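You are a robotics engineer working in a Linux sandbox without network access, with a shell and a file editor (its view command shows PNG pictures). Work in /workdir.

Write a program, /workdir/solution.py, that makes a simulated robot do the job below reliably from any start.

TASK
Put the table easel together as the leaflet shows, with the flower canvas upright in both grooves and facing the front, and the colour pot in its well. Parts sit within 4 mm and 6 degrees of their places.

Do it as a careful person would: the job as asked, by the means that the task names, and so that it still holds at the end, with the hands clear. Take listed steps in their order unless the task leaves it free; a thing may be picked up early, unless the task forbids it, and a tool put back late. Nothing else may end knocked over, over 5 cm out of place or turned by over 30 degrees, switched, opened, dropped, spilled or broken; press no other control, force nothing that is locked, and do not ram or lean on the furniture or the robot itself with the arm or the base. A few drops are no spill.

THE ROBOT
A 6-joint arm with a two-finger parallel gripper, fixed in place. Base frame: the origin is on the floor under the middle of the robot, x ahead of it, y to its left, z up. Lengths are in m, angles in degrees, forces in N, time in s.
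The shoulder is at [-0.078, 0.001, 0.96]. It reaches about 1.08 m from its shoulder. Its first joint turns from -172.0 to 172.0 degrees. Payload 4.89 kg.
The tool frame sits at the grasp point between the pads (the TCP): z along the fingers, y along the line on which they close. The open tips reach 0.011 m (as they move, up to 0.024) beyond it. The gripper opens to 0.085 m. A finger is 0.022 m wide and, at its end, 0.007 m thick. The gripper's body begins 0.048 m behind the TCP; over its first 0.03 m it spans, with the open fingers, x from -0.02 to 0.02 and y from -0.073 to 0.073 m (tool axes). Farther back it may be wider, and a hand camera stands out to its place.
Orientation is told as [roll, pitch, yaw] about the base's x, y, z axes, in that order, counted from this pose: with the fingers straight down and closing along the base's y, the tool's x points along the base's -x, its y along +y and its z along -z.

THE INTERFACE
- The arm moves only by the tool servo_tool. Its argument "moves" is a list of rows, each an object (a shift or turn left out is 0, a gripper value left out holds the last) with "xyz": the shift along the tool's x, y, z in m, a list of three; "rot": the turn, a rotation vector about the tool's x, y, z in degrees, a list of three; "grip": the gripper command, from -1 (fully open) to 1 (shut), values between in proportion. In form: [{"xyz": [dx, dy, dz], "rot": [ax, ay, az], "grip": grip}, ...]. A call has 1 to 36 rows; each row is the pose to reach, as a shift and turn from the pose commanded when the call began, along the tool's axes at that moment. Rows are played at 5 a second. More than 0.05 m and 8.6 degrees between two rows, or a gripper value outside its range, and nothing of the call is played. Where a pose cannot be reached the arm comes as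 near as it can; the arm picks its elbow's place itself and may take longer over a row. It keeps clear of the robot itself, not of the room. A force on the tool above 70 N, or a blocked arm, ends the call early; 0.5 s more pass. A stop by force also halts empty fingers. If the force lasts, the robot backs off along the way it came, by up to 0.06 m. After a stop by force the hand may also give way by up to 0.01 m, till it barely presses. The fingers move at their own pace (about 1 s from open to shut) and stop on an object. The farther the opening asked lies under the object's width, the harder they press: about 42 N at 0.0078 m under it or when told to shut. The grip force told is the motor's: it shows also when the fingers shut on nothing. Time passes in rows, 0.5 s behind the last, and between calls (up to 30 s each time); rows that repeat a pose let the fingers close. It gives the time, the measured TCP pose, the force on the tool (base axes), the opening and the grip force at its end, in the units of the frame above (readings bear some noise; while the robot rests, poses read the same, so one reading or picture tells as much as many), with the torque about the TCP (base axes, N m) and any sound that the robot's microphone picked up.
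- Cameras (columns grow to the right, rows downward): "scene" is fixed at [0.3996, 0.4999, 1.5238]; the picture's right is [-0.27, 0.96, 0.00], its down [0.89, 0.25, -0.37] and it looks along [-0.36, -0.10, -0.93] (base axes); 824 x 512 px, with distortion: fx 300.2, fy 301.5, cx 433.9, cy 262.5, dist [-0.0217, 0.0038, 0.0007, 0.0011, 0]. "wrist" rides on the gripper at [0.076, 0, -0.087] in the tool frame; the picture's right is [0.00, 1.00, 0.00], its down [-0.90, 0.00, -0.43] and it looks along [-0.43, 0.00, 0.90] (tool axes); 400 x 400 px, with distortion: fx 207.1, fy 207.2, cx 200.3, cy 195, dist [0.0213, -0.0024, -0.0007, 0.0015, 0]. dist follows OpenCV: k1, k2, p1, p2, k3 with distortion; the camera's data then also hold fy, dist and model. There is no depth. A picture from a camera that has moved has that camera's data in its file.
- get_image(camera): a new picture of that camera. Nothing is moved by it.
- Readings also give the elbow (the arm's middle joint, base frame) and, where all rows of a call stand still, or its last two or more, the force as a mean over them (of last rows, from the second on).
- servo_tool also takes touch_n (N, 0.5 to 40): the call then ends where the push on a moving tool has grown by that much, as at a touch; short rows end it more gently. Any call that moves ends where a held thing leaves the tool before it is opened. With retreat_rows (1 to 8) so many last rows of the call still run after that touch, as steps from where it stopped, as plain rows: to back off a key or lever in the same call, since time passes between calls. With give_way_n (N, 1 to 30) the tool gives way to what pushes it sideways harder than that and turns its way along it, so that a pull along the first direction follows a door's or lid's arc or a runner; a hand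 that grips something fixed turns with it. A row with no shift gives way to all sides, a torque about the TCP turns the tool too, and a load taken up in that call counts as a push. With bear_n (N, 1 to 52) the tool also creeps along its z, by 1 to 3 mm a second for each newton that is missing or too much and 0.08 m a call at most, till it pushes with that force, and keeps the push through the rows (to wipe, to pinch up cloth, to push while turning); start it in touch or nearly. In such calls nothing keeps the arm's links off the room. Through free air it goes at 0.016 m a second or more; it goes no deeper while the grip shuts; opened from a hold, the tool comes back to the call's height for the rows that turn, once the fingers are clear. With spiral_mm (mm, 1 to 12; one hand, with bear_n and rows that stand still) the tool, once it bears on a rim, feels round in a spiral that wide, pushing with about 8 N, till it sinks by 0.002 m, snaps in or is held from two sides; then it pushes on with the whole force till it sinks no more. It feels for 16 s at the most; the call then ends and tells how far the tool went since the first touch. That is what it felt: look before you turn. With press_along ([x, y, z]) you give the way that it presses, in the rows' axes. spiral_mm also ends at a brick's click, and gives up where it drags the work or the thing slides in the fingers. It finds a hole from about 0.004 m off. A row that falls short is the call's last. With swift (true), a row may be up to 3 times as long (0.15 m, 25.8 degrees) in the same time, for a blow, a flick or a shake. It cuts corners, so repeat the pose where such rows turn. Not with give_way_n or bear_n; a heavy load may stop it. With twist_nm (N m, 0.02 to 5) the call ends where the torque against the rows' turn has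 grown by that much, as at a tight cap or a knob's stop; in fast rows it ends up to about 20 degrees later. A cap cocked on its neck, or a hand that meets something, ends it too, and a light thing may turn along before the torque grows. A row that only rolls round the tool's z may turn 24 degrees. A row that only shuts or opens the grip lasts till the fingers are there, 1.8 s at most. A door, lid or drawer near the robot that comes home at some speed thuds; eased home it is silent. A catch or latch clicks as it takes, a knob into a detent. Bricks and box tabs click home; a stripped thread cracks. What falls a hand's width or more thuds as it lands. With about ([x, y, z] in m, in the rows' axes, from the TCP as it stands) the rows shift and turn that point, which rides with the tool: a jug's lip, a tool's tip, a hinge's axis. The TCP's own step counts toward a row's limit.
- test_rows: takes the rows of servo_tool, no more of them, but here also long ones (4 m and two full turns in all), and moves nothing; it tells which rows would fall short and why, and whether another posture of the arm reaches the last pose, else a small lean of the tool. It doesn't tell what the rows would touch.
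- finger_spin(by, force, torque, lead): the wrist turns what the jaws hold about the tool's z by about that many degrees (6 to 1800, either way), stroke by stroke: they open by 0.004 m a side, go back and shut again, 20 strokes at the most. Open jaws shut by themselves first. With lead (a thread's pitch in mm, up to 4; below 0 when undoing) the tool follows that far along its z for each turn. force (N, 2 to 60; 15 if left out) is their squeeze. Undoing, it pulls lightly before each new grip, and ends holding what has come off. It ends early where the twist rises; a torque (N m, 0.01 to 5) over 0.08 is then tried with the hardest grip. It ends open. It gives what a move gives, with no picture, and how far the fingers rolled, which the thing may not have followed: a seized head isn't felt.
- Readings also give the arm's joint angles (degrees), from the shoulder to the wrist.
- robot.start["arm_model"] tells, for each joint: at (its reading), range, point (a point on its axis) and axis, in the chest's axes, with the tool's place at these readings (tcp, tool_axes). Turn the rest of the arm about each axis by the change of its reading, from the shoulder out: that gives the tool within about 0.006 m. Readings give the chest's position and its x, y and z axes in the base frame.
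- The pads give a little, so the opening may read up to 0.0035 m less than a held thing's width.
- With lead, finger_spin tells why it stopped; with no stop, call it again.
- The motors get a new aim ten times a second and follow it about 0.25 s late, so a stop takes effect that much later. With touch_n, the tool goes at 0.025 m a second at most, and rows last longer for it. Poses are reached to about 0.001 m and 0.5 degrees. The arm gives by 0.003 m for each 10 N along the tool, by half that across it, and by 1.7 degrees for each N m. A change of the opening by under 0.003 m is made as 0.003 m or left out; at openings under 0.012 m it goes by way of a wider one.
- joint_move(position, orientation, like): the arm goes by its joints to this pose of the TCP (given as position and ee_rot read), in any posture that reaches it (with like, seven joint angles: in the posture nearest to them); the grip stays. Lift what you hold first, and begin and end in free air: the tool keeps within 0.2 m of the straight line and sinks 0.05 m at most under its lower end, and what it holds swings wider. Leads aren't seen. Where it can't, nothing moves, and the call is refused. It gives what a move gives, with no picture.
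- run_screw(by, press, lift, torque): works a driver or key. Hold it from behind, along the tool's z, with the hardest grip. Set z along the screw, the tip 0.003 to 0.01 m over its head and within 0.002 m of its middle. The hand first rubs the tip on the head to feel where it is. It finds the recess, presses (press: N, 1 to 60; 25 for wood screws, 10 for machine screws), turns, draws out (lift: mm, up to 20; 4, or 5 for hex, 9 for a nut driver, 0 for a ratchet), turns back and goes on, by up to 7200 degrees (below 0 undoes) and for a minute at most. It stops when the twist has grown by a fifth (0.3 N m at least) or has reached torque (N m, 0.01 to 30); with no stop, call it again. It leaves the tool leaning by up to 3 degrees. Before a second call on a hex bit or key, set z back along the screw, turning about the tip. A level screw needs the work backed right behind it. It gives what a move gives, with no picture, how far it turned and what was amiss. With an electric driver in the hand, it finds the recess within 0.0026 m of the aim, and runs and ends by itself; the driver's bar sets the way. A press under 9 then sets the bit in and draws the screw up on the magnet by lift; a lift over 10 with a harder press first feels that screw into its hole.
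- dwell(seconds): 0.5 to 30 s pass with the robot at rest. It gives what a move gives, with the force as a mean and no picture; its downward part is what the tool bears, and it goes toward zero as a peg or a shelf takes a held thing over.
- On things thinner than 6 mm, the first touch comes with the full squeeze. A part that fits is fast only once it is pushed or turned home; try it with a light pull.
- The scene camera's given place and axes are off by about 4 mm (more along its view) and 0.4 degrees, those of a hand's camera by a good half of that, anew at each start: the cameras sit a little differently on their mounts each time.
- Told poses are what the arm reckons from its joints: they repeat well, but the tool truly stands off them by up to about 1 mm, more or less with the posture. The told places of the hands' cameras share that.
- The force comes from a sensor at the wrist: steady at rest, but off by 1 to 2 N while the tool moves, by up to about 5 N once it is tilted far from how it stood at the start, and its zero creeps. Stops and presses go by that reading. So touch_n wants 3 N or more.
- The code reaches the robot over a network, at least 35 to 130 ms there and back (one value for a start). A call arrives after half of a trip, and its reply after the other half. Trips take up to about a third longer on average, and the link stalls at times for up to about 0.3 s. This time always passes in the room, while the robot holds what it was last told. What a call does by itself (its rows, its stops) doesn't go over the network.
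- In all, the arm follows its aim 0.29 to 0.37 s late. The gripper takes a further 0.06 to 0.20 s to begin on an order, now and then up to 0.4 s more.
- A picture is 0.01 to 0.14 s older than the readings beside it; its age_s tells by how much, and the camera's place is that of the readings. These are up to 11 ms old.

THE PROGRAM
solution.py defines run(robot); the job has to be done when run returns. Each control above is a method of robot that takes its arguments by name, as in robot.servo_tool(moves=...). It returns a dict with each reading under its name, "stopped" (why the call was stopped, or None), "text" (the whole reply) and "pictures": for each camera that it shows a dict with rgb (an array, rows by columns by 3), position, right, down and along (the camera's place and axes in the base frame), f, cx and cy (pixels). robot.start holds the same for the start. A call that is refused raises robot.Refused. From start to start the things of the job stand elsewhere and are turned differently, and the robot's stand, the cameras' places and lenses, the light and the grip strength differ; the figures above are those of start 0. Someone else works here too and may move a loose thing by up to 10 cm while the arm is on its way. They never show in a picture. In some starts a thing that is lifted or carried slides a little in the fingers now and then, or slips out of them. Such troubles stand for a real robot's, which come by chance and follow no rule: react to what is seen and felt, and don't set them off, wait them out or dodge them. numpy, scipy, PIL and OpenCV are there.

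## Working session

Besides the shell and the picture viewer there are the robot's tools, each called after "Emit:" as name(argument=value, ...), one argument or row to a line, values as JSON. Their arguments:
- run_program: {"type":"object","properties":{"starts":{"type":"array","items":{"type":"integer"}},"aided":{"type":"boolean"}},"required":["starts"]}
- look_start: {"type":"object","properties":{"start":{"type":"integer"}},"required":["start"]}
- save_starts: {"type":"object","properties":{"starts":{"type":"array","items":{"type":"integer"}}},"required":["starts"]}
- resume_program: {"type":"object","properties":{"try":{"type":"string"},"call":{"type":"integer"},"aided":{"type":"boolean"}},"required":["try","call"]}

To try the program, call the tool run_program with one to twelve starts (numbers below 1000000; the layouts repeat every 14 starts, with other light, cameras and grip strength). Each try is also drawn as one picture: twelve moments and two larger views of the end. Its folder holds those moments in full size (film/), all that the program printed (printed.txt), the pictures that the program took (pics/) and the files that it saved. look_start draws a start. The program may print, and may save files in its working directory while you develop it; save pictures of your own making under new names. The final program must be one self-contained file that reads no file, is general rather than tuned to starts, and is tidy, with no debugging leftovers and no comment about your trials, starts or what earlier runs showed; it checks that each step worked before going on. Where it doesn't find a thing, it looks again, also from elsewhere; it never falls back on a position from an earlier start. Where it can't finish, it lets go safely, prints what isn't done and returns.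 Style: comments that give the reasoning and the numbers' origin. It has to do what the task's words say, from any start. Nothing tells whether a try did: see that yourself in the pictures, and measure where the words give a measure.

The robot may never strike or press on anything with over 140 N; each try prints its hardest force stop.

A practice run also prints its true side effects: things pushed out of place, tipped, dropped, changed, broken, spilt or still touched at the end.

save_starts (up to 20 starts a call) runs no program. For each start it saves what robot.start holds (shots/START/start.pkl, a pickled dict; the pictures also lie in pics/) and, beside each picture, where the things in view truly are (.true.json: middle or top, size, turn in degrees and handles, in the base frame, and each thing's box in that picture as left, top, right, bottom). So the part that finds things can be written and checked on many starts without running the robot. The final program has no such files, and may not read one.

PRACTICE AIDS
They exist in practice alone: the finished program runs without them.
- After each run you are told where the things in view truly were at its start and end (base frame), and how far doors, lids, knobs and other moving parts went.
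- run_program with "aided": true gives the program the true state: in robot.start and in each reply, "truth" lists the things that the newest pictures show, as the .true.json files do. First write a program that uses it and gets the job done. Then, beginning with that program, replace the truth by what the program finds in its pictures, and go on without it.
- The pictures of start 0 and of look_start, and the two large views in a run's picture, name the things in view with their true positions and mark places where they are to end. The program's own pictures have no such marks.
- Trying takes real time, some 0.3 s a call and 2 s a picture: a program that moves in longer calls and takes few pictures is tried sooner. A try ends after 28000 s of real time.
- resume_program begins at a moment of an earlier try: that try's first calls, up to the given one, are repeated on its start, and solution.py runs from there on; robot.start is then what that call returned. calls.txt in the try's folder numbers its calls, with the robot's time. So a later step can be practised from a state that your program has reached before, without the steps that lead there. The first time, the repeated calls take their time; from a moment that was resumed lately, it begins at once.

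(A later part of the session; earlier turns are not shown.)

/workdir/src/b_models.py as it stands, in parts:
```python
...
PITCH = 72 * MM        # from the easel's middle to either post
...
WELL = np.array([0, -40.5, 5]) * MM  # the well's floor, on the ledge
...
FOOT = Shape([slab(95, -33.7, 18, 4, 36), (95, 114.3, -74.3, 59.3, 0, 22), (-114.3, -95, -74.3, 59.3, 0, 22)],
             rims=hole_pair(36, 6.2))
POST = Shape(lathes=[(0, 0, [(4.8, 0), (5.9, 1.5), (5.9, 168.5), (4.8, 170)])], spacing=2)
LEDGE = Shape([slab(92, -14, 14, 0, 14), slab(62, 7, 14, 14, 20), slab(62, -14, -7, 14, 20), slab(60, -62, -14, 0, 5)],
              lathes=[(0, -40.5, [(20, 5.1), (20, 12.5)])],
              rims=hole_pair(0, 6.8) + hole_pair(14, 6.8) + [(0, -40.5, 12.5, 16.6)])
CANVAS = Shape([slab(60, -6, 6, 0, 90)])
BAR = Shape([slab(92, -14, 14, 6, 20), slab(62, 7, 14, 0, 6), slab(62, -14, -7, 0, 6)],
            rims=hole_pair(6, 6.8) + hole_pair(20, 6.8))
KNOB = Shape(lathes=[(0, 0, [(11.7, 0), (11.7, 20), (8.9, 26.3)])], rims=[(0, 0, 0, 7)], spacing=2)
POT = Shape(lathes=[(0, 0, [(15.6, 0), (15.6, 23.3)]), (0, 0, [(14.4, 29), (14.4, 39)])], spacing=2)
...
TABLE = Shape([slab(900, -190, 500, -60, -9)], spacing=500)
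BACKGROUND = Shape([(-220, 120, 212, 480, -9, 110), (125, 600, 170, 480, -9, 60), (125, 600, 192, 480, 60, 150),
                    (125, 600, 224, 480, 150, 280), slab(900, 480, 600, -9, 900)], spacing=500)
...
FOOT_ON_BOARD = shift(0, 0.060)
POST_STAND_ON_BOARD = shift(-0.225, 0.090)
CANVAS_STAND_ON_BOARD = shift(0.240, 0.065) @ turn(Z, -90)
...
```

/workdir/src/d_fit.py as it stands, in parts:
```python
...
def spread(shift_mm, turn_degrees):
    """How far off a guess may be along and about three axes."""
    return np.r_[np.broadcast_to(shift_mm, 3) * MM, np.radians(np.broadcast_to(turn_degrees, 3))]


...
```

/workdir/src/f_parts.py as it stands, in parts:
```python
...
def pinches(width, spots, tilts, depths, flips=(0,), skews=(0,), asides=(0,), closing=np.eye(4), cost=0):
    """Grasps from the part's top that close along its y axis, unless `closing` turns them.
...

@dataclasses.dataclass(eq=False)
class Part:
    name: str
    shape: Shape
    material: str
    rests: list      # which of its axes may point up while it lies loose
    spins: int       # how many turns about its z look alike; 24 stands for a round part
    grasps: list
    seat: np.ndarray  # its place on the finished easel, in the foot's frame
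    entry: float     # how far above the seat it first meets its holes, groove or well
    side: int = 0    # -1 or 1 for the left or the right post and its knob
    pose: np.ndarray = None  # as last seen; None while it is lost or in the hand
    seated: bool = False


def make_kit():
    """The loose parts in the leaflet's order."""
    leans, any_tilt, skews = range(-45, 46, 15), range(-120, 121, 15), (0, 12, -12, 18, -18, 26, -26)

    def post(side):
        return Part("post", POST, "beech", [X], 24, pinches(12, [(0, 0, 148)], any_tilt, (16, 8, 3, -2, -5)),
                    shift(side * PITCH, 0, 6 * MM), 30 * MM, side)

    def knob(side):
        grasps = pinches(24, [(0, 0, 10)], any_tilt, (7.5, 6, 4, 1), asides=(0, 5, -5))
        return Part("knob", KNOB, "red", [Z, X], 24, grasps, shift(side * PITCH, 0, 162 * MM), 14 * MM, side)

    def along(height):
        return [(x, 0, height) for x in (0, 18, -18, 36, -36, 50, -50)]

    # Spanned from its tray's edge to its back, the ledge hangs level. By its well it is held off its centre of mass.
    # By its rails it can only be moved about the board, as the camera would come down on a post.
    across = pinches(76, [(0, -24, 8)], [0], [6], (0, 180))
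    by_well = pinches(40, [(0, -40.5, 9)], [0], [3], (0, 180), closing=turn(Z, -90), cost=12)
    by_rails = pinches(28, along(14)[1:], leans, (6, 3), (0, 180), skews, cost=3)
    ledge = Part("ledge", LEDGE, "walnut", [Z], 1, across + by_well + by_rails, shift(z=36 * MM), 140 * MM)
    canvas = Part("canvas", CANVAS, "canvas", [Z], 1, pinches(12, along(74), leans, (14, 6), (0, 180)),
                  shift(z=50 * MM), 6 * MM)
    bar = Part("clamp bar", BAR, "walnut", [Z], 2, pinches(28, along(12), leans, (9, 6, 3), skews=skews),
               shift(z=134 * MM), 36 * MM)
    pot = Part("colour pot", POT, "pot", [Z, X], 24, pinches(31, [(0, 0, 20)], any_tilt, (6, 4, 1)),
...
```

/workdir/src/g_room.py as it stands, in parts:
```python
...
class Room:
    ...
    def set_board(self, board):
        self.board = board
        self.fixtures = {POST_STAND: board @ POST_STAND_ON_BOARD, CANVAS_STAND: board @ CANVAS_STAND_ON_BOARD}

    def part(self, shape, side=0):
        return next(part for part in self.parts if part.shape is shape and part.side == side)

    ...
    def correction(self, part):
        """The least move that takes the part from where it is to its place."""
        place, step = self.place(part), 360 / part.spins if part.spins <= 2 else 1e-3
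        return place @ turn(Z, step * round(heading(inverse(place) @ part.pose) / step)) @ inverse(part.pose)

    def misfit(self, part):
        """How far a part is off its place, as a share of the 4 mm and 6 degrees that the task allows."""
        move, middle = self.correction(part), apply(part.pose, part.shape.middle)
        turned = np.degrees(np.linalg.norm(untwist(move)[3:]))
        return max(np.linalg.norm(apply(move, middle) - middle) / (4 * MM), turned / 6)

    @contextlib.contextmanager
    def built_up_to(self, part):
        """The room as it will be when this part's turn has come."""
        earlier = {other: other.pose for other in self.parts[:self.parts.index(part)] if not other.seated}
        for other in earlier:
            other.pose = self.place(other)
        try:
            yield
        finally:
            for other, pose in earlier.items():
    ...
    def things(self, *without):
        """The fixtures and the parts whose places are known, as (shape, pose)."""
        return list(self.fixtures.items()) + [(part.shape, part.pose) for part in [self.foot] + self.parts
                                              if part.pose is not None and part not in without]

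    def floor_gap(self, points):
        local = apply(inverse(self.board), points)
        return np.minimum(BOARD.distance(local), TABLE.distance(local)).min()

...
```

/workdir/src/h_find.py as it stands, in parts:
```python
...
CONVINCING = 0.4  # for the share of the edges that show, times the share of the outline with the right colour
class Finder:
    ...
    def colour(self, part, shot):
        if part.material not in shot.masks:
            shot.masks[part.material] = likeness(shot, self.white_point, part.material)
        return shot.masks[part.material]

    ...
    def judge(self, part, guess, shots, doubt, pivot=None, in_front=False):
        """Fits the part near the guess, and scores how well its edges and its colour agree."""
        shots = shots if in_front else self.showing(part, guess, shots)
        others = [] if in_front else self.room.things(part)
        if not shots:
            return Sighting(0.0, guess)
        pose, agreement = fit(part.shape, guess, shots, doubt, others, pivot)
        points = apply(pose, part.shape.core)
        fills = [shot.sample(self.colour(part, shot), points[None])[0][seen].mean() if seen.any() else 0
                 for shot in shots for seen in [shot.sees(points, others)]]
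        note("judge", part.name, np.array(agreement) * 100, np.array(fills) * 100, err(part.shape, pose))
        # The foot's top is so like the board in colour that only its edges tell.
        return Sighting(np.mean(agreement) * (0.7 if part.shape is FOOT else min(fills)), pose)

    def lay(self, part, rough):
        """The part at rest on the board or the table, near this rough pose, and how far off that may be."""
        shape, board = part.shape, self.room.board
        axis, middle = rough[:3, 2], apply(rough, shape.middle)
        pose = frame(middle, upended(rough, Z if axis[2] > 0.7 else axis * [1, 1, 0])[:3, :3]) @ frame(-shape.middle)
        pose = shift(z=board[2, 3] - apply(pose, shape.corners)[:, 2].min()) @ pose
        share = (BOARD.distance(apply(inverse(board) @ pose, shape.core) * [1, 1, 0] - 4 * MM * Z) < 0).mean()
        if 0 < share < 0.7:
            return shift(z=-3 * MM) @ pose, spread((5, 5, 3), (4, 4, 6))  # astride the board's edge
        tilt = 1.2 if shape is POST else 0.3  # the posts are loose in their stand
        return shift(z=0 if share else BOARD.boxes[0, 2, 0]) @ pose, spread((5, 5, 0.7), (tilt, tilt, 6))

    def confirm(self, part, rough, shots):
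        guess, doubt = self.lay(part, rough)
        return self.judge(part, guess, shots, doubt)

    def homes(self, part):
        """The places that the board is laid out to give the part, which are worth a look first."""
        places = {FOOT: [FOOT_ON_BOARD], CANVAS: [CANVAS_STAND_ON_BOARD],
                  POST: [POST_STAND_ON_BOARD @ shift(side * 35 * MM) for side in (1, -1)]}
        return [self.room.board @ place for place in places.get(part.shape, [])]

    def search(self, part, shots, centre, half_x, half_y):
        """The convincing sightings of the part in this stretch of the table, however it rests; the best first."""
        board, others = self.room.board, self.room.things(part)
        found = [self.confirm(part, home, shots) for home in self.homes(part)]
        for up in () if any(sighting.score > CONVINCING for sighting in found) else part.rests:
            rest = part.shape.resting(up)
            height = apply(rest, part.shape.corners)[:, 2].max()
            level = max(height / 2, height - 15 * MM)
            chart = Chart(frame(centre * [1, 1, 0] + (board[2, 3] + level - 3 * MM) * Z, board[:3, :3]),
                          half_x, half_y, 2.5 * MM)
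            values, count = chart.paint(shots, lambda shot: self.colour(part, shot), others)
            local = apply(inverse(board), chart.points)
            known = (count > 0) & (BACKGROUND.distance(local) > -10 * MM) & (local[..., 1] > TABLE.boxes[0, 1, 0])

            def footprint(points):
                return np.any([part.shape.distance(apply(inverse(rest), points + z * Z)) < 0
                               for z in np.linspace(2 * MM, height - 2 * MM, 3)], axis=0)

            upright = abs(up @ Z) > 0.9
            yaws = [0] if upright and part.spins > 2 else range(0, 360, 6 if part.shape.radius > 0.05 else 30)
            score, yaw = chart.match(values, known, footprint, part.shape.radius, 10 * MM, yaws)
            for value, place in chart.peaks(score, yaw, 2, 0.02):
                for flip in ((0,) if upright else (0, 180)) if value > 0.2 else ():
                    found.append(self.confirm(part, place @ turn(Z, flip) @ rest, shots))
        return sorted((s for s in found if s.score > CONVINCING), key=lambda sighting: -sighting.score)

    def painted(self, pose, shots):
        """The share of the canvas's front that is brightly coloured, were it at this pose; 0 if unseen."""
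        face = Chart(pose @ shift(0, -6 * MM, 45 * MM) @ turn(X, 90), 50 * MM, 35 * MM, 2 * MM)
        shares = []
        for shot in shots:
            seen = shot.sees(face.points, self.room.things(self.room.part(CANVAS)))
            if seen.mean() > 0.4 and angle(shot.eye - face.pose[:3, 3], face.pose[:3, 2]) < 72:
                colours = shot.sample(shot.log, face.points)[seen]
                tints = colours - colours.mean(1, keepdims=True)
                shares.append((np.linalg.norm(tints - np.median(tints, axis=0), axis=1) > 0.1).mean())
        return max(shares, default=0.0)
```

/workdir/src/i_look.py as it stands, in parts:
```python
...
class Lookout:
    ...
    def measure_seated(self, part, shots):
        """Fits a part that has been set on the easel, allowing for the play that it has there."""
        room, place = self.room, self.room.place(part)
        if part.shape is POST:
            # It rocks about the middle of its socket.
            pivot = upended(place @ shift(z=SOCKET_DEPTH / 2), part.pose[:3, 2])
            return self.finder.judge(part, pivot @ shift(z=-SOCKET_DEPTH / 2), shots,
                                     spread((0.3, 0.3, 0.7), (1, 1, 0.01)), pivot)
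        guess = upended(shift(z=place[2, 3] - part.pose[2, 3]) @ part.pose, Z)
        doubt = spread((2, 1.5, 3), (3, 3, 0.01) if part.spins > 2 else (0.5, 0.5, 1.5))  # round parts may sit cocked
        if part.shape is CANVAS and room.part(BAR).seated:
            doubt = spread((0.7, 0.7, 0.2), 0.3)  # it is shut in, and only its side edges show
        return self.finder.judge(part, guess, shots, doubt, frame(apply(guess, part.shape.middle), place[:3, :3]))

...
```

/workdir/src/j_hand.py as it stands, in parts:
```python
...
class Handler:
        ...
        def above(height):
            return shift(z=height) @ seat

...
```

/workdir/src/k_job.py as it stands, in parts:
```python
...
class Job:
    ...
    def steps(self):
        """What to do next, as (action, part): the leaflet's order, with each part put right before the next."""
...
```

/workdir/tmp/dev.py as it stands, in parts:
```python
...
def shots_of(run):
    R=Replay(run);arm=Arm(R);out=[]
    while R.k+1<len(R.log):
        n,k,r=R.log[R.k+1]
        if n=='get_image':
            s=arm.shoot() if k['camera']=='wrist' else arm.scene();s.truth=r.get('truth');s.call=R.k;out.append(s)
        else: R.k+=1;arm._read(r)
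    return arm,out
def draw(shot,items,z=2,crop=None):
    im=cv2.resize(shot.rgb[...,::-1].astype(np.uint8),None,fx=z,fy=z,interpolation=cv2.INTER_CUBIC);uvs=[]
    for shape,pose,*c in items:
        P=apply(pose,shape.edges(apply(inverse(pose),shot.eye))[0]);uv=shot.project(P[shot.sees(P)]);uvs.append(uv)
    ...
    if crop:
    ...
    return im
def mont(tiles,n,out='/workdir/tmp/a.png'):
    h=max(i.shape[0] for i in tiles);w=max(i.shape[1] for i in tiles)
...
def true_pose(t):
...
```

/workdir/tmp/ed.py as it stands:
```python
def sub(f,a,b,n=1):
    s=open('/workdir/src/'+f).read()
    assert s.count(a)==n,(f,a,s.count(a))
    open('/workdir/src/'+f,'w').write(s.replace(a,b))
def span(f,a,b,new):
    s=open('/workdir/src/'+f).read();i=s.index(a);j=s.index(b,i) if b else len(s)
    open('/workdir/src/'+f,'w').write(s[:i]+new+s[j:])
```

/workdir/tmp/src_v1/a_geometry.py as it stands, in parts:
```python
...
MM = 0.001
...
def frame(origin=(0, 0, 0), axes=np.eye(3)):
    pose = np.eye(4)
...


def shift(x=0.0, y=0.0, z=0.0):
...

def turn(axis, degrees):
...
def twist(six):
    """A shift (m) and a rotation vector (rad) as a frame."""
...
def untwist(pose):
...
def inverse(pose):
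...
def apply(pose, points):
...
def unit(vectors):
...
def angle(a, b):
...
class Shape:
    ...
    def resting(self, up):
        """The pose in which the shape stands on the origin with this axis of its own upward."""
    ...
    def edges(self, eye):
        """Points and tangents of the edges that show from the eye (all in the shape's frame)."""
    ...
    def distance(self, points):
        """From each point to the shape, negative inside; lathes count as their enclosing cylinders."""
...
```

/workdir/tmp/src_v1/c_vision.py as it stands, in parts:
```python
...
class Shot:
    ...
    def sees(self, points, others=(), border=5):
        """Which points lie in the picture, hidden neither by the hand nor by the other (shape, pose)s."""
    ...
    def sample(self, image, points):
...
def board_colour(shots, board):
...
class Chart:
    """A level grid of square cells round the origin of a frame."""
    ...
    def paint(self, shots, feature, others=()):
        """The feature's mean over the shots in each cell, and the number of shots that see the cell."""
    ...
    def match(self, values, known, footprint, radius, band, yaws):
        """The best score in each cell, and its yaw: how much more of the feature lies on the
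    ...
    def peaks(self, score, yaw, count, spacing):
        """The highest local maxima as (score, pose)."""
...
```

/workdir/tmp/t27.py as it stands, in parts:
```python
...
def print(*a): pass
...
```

View /workdir/tmp/a.png

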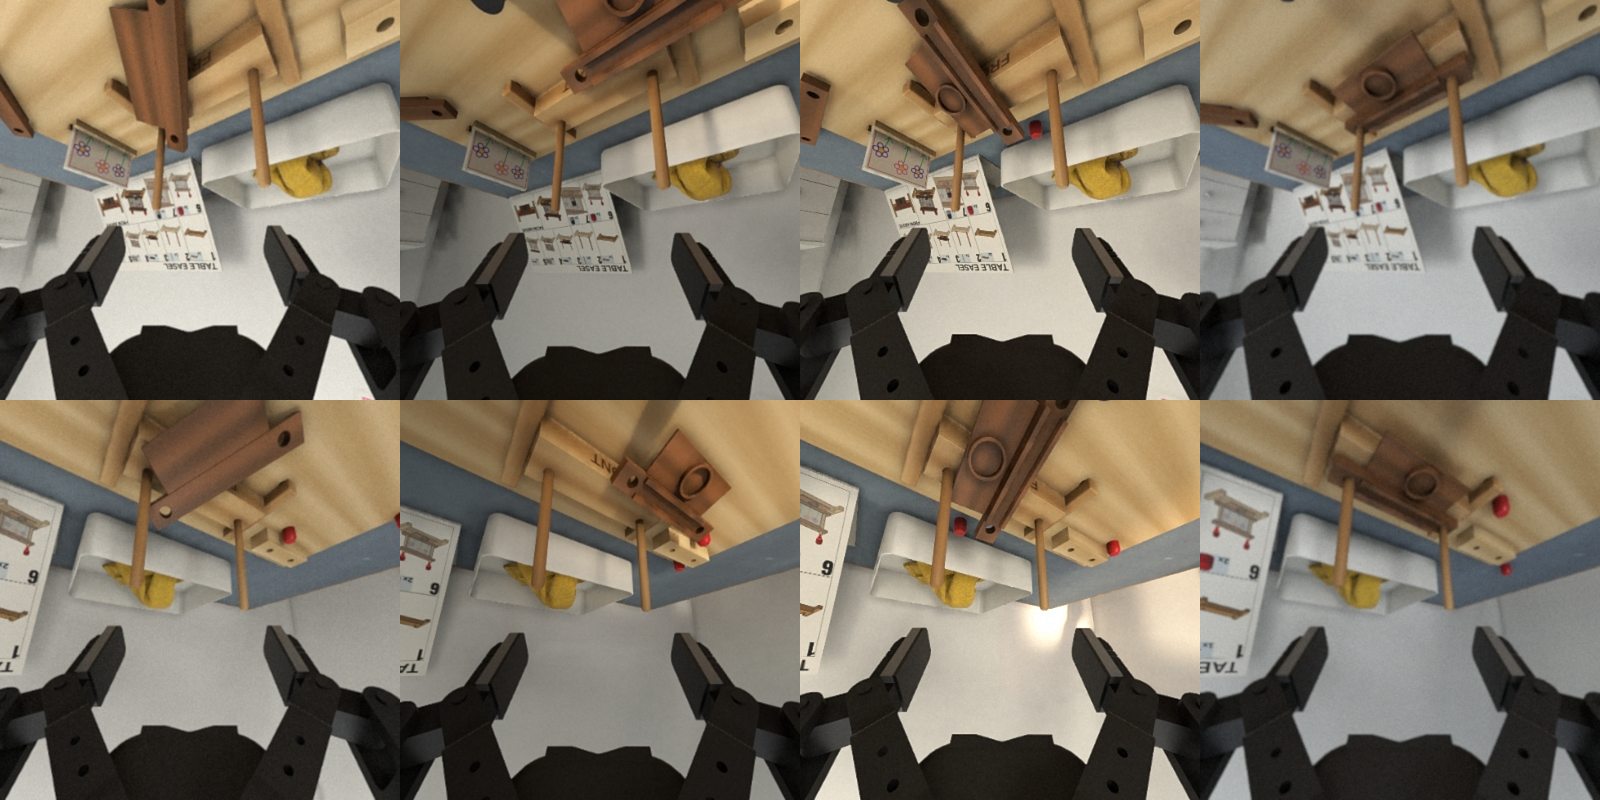

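```bash
cd /workdir && cp -r src tmp/src_v2 && python3 - <<'E'
exec(open('/workdir/tmp/ed.py').read())
span('f_parts.py','@dataclasses.dataclass',None,'''@dataclasses.dataclass(eq=False)
class Part:
    name: str
    shape: Shape
    material: str
    rests: list       # which of its axes may point up while it lies loose, in the order of their use for mounting it
    spins: int        # how many turns about its z look alike; 24 stands for a round part
    grasps: list
    seat: np.ndarray  # its place on the finished easel, in the foot's frame
    entry: float      # how far above the seat it first meets its holes, groove or well
    side: int = 0     # -1 or 1 for the left or the right post and its knob
    pose: np.ndarray = None  # as last seen; None while it is lost or in the hand
    seated: bool = False
    upset: bool = False      # something went wrong with it, so it may lie any way

    @property
    def round(self):
        return self.spins > 2

    @property
    def coloured(self):
        """Points that show the material's colour. Of the pot only the lid does; its label is white."""
        core = self.shape.core
        return core[core[:, 2] > 24 * MM] if self.shape is POT else core

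    def rank(self, pose):
        """Which of its rests the part is in at this pose; one past the last if it leans."""
        up = pose[2, :3]
        up = np.array([np.hypot(*up[:2]), 0, up[2]]) if self.round else up
        return next((k for k, rest in enumerate(self.rests) if angle(up, rest) < 10), len(self.rests))


def make_kit():
    """The loose parts in the leaflet's order."""
    leans, any_tilt, skews = range(-45, 46, 15), range(-165, 181, 15), (0, 12, -12, 18, -18, 26, -26)
    # For a part that has toppled: from its underside, or from any side with the fingers on its top and its underside.
    both, inverted, all_round, flatwise = (0, 180), (135, 180, -135), range(-135, 181, 45), turn(X, 90)

    def post(name, side):
        grasps = pinches(12, [(0, 0, 148)], range(-120, 121, 15), (16, 8, 3, -2, -5))
        return Part(name, POST, "beech", [X], 24, grasps, shift(side * PITCH, 0, 6 * MM), 30 * MM, side)

    def knob(name, side):
        grasps = pinches(24, [(0, 0, 10)], any_tilt, (7.5, 6, 4, 1), asides=(0, 5, -5))
        return Part(name, KNOB, "red", [Z, X, -Z], 24, grasps, shift(side * PITCH, 0, 162 * MM), 14 * MM, side)

    def along(height):
        return [(x, 0, height) for x in (0, 18, -18, 36, -36, 50, -50)]

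    # Spanned from its tray's edge to its back, the ledge hangs level. By its well it is held off its centre of mass.
    # By its rails or its ends it can only be moved about the board, as the camera would come down on a post.
    ends = [(77, 0, 7), (-77, 0, 7)]
    grasps = (pinches(76, [(0, -24, 8)], (0,) + inverted, (6, 3), both)
              + pinches(40, [(0, -40.5, 9)], [0], [3], both, closing=turn(Z, -90), cost=12)
              + pinches(28, along(14)[3:], leans, (6, 3, 0), both, skews, cost=3)
              + pinches(28, ends, all_round, (5, -3), both, cost=9)
              + pinches(14, ends, all_round, (6, 0), both, closing=flatwise, cost=9))
    ledge = Part("ledge", LEDGE, "walnut", [Z, X, -X, -Z, -Y], 1, grasps, shift(z=36 * MM), 140 * MM)
    canvas = Part("canvas", CANVAS, "canvas", [Z], 1, pinches(12, along(74), leans, (14, 6), both),
                  shift(z=50 * MM), 6 * MM)
    grasps = (pinches(28, along(12), leans, (9, 6, 3), skews=skews) + pinches(28, along(6), inverted, (6, 3))
              + pinches(20, along(10), all_round, (6, 3), both, closing=flatwise))
    bar = Part("clamp bar", BAR, "walnut", [Z, X, -X, -Z, Y, -Y], 2, grasps, shift(z=134 * MM), 36 * MM)
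    pot = Part("colour pot", POT, "pot", [Z, X, -Z], 24, pinches(31, [(0, 0, 20)], any_tilt, (6, 4, 1)),
               ledge.seat @ frame(WELL), 7.5 * MM)
    return [post("right post", 1), post("left post", -1), ledge, canvas, bar,
            knob("right knob", 1), knob("left knob", -1), pot]
''')
sub('g_room.py','360 / part.spins if part.spins <= 2 else 1e-3','1e-3 if part.round else 360 / part.spins')
sub('g_room.py','''    @contextlib.contextmanager
    def built_up_to''','''    def entered(self, part):
        """Whether the part is in its seat or on the way in, as when it has slipped from the fingers just above."""
        move, middle = self.correction(part), apply(part.pose, part.shape.middle)
        way = apply(move, middle) - middle
        return (np.hypot(*way[:2]) < 8 * MM and -way[2] < part.entry - 1 * MM
                and np.linalg.norm(untwist(move)[3:]) < np.radians(15))

    @contextlib.contextmanager
    def built_up_to''')
sub('i_look.py','if part.spins > 2 else','if part.round else')

sub('h_find.py','''        points = apply(pose, part.shape.core)
        fills''','''        points = apply(pose, part.coloured)
        fills''')
span('h_find.py','    def lay(','        share = ','''    def lay(self, part, rough):
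        """The part at rest on the board or the table, near this rough pose, and how far off that may be."""
        shape, board = part.shape, self.room.board
        up, middle = rough[2, :3], apply(rough, shape.middle)
        axes = [Z, -Z, unit(up * [1, 1, 0])] if part.round else [X, Y, Z, -X, -Y, -Z]
        swing = Rotation.align_vectors([Z], [rough[:3, :3] @ max(axes, key=lambda axis: axis @ up)])[0]
        pose = frame(middle, swing.as_matrix() @ rough[:3, :3]) @ frame(-shape.middle)
        pose = shift(z=board[2, 3] - apply(pose, shape.corners)[:, 2].min()) @ pose
''')
span('h_find.py','    def confirm(','    def painted(','''    def confirm(self, part, rough, shots):
        """Fits the part near a rough pose: at rest on the floor or, if it is upset, also leaning on something."""
        guess, doubt = self.lay(part, rough)
        sightings = [self.judge(part, guess, shots, doubt)]
        if part.upset:
            leaning = self.judge(part, rough, shots, spread(3, 3))
            # A free fit always hugs the edges a little better, without being the truer for it.
            sightings.append(leaning._replace(score=leaning.score - 0.05))
        return max(sightings, key=lambda sighting: sighting.score)

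    def homes(self, part):
        """The places that the board is laid out to give the part, which are worth a look first."""
        places = {FOOT: [FOOT_ON_BOARD], CANVAS: [CANVAS_STAND_ON_BOARD],
                  POST: [POST_STAND_ON_BOARD @ shift(side * 35 * MM) for side in (1, -1)]}
        return [self.room.board @ place for place in places.get(part.shape, [])]

    def level_guesses(self, part, shots, centre, half_x, half_y):
        """Poses at which the part's footprint, standing or lying as it was laid out, matches its colour."""
        board, others = self.room.board, self.room.things(part)
        for up in part.rests[:2 if part.round else 1]:
            rest = part.shape.resting(up)
            height = apply(rest, part.shape.corners)[:, 2].max()
            level = max(height / 2, height - 15 * MM)
            chart = Chart(frame(centre * [1, 1, 0] + (board[2, 3] + level - 3 * MM) * Z, board[:3, :3]),
                          half_x, half_y, 2.5 * MM)
            values, count = chart.paint(shots, lambda shot: self.colour(part, shot), others)

            def footprint(points):
                return np.any([part.shape.distance(apply(inverse(rest), points + z * Z)) < 0
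                               for z in np.linspace(2 * MM, height - 2 * MM, 3)], axis=0)

            yaws = [0] if up is Z and part.round else range(0, 360, 6 if part.shape.radius > 0.05 else 30)
            score, yaw = chart.match(values, (count > 0) & self.room.over_table(chart.points), footprint,
                                     part.shape.radius, 10 * MM, yaws)
            for value, place in chart.peaks(score, yaw, 2, 0.02):
                if value > 0.2:
                    yield from (place @ turn(Z, flip) @ rest for flip in ((0,) if up is Z else (0, 180)))

    def carve(self, part, shots, points):
        """How well each point in the room has the part's colour in all the shots that see it."""
        others = self.room.things(part)
        seen = np.array([shot.sees(points, others) for shot in shots])
        colours = np.array([shot.sample(self.colour(part, shot), points) for shot in shots])
        # Fewer than two views tell little either way.
        belief = np.where(seen, colours, 1).min(0) * np.array([0.15, 0.3, 1])[seen.sum(0).clip(0, 2)]
        return belief * self.room.over_table(points)

    def free_guesses(self, part, shots, centre, half_x, half_y):
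        """Poses of any attitude in which the part fills space that has its colour from all sides."""
        board, shape, cell = self.room.board, part.shape, max(3 * MM, half_x / 120)
        chart = Chart(frame(centre * [1, 1, 0] + (board[2, 3] - 7 * MM) * Z, board[:3, :3]), half_x, half_y, cell)
        volume = np.array([self.carve(part, shots, chart.points + z * Z) for z in np.arange(0, 0.2, cell)]).T
        volume = ndimage.gaussian_filter(volume, 0.7) + ndimage.gaussian_filter(volume, 2.5)
        random, points, count = np.random.default_rng(0), (part.coloured[:100] - shape.middle) / cell, 1200

        def merit(middles, turns):
            cells = middles[:, None] + points @ turns.as_matrix().transpose(0, 2, 1)
            return ndimage.map_coordinates(volume, cells.transpose(2, 0, 1), order=1).mean(1)

        # A swarm of poses starts where the colour is, and each climbs by ever smaller random steps.
        odds = volume.ravel().astype(float) ** 6 + 1e-12
        middles = np.c_[np.unravel_index(random.choice(volume.size, count, p=odds / odds.sum()), volume.shape)] * 1.0
        turns = Rotation.random(count, random_state=0)
        merits = merit(middles, turns)
        for step in np.geomspace(0.4, 0.02, 80):
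            moved = middles + random.normal(size=(count, 3)) * step * shape.radius / cell / 2
            turned = Rotation.from_rotvec(random.normal(size=(count, 3)) * step) * turns
            trials = merit(moved, turned)
            better = trials > merits
            middles[better], turns[better], merits[better] = moved[better], turned[better], trials[better]
        # Colour alone does not tell which side is up, so all the unlike poses go on to be judged by their edges.
        kept = []
        for k in np.argsort(-merits)[:count // 2]:
            axes = turns[k].as_matrix()
            marks = np.r_[middles[k] * cell / (15 * MM), 2.2 * axes[:, 2], 2.2 * axes[:, 1] * (not part.round)]
            if len(kept) < 24 and merits[k] > 0.5 and all(np.linalg.norm(marks - other) > 1 for other in kept):
                kept.append(marks)
                yield chart.pose @ frame(chart.local[0, 0] + middles[k] * cell, axes) @ frame(-shape.middle)

    def search(self, part, shots, *stretch):
        """The convincing sightings of the part in a stretch of the table (centre, half x, half y), the best first."""
        found = [self.confirm(part, home, shots) for home in self.homes(part)]
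        if not any(sighting.score > CONVINCING for sighting in found):
            found += [self.confirm(part, guess, shots) for guess in self.level_guesses(part, shots, *stretch)]
        if part.upset:
            guesses = [self.room.place(part), *self.free_guesses(part, shots, *stretch)]
            doubt = spread(4, np.degrees(4 * MM / np.ptp(part.shape.corners, axis=0)[[1, 0, 0]]).clip(3, 12))
            rough = [self.judge(part, guess, shots, doubt, guess @ frame(part.shape.middle)) for guess in guesses]
            found += [self.confirm(part, pose, shots) for _, pose in sorted(rough, key=lambda s: -s.score)[:4]]
        return sorted((s for s in found if s.score > CONVINCING), key=lambda sighting: -sighting.score)

''')
sub('h_find.py',"doubt = spread(4, np.degrees(4 * MM / np.ptp(part.shape.corners, axis=0)[[1, 0, 0]]).clip(3, 12))","# The turn about a part's long axis is the least sure.\n            doubt = spread(4, np.where(np.ptp(part.shape.corners, axis=0) > 0.1, 12, 12 if part.shape.radius < 0.03 else 3))")
sub('g_room.py','''    def floor_gap(''','''    def over_table(self, points):
        """Which points lie over the stretch of the table on which a part may be."""
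        local = apply(inverse(self.board), points)
        return (BACKGROUND.distance(local) > -10 * MM) & (local[..., 1] > TABLE.boxes[0, 1, 0])

    def floor_gap(''')
E
cat > tmp/t34.py <<'E'
# free search on logged pictures
exec(open('tmp/dev.py').read())
import re
np.set_printoptions(precision=1)
def setup(run):
    arm,S=shots_of(run);tr=open(f'runs/{run}/trace.txt').read()
    m=np.array(re.search(r'calibrated \[(.*?)\]',tr).group(1).split(),float)/1000
    b=np.array(re.search(r'\nboard \[(.*?)\]',tr).group(1).split(),float)/1000
    arm.mount=arm.told_mount@twist(m);S=[s for s in S if s.tool is not None]
    for s in S: s.camera=s.tool@arm.mount
    room=Room(arm);room.set_board(twist(b));return arm,room,S,Finder(room,board_colour(S[1:4],room.board))
def truth_at(S,k):
    T={}
    for s in S[max(0,k-3):k+4]:
        for t in s.truth:
            if 'yaw' in t: T[(t['name'],tuple(np.round(t['centre'],2)))]=t
    return list(T.values())
def fill(room,T,part):
    T=list(T)
    f=[t for t in T if 'foot' in t['name']];room.foot.pose=frame([*f[0]['centre'][:2],.749])@turn(Z,f[0]['yaw'])@shift(0,.0075) if f else room.board@FOOT_ON_BOARD
    mine=None
    for p in room.parts:
        t=[t for t in T if t['name'].split()[-1]==p.name.split()[-1]];p.pose=None
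        if t:
            T.remove(t[0])
            if p is part: mine=t[0]
            else: p.pose=true_pose(t[0])[1]
    return mine
if __name__=='__main__':
  tiles=[]
  for run in sys.argv[1:]:
    arm,room,S,F=setup(run);part=room.part(LEDGE);part.upset=True
    t=fill(room,truth_at(S,len(S)-2),part);print(run,t['centre'],t['tilt'],t['yaw'])
    for name,shots,st in (('close',S[-2:],(np.array(t['centre']),.24,.24)),('far',S[-13:-10],(apply(room.board,[0,.05,0]),.6,.28))):
        t0=time.time();found=F.search(part,shots,*st)
        print(' ',name,'%.0fs'%(time.time()-t0),[('%.2f'%s.score,(apply(s.pose,LEDGE.middle)-t['centre'])*1000,int(angle(s.pose[:3,2],Z))) for s in found[:4]])
        tiles.append(draw(shots[-2],[(LEDGE,s.pose) for s in found[:1]],1))
  mont(tiles,4)
E
python3 tmp/t34.py 019_start7 019_start11 019_start12 019_start5
```

```text
019_start7 [0.521, 0.489, 0.782] 147 -125.0
  close 9s [('0.59', array([-6.4,  7.5, -7.9]), 132), ('0.51', array([13.6, 19.3,  8.8]), 146), ('0.51', array([ 7. ,  8. , -3.9]), 150), ('0.50', array([13.6, 19.3,  8.7]), 146)]
  far 11s [('0.81', array([-0.5, -0.2, -1.2]), 146), ('0.44', array([-2.5,  9.1, -5.6]), 124), ('0.44', array([-17.3,  -2.3,  24.6]), 117), ('0.41', array([-3.7,  6. ,  3.3]), 95)]
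019_start11 [0.463, 0.527, 0.783] 19 -2.0
  close 8s [('0.58', array([-5.5, 32. ,  2.7]), 57), ('0.54', array([ 12.1,  25.4, -11.8]), 101), ('0.51', array([-6.5,  6.4, -9.8]), 17), ('0.48', array([10.6, 22.9, -7.7]), 101)]
  far 10s []
019_start12 [0.52, 0.491, 0.791] 37 17.0
  close 9s [('0.73', array([ 5.4, 61.5,  1.1]), 20), ('0.65', array([ 7.9, 63.2, -1.8]), 159), ('0.61', array([-15.5,  57. ,  17.4]), 82), ('0.53', array([-11.8,  68.2,  26.3]), 68)]
  far 11s [('0.78', array([ 0.8, -0.7,  0. ]), 36), ('0.78', array([ 0.7, -0.9,  0.2]), 36), ('0.78', array([ 0.7, -0.9,  0.2]), 36), ('0.78', array([ 0.7, -0.9,  0.2]), 36)]
019_start5 [0.445, 0.524, 0.795] 0 -1.0
  close 9s [('0.62', array([ 0.2,  0.6, -0.8]), 0), ('0.62', array([ 0.2,  0.6, -0.9]), 0), ('0.54', array([-0.3, 27.1,  5.9]), 134)]
  far 10s [('0.70', array([-0.3,  0.6, -2.2]), 0), ('0.56', array([21.3, 20.1, 22.7]), 68), ('0.54', array([21.3, 13.6, 39.4]), 68)]
```

```bash
cd /workdir && cat > tmp/t35.py <<'E'
__name__='x';exec(open('tmp/t34.py').read())
arm,room,S,F=setup('019_start11');part=room.part(LEDGE);part.upset=True
t=fill(room,truth_at(S,len(S)-2),part)
sh=S[-22:]
mont([cv2.resize(np.hstack([s.rgb[...,::-1],np.dstack([F.colour(part,s)*255]*3)]).astype(np.uint8),None,fx=.5,fy=.5,interpolation=cv2.INTER_AREA) for s in sh[2:]],4)
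E
python3 tmp/t35.py
```

```text
(no output)
```

```bash
cd /workdir && ls && ls src tmp | head -100 && wc -l src/* && cat build.py
```

```text
build.py
pics
runs
shots
solution.py
src
start0
tmp
src:
a_geometry.py
b_models.py
c_vision.py
d_fit.py
e_arm.py
f_parts.py
g_room.py
h_find.py
h_plan.py
i_look.py
j_hand.py
k_job.py

tmp:
a.png
b.png
c9.npy
cal.py
dev.py
dims.py
drops.py
ed.py
h.py
held_a.pkl
held_b.pkl
hook.py
insp_a.pkl
insp_b.pkl
k.py
k2.py
lib0.py
lib1.py
m.py
meas.py
meas2.py
mont.py
mounts.pkl
s.sh
sc0.png
sc12.png
sc4.png
sc8.png
src_v1
src_v2
t1.py
t10.py
t11.py
t12.py
t13.py
t14.py
t15.py
t16.py
t17.py
t18.py
t19.py
t2.py
t20.py
t21.py
t22.py
t23.py
t24.py
t25.py
t26.py
t27.py
t28.py
t3.py
t30.py
t31.py
t32.py
t33.py
t34.py
t35.py
t4.py
t5.py
t6.py
t7.py
t8.py
t9.py
tri.py
wr.png
  215 src/a_geometry.py
   70 src/b_models.py
  144 src/c_vision.py
  136 src/d_fit.py
  144 src/e_arm.py
   95 src/f_parts.py
  172 src/g_room.py
  155 src/h_find.py
  127 src/h_plan.py
  200 src/i_look.py
  297 src/j_hand.py
   98 src/k_job.py
 1853 total
import glob,sys,re
s=''.join(open(f).read() for f in sorted(glob.glob('/workdir/src/*.py')))
if 'dev' in sys.argv:
    s+=open('/workdir/tmp/hook.py').read()
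    for a in sys.argv[2:]: s+=open('/workdir/tmp/drops.py').read()+'DROPS = '+a+'\n'
else: s=re.sub(r'(?m)^ *note\(.*\n','',s)
compile(s,'solution.py','exec')
open('/workdir/solution.py','w').write(s); print(len(s.split('\n')),'lines')
```

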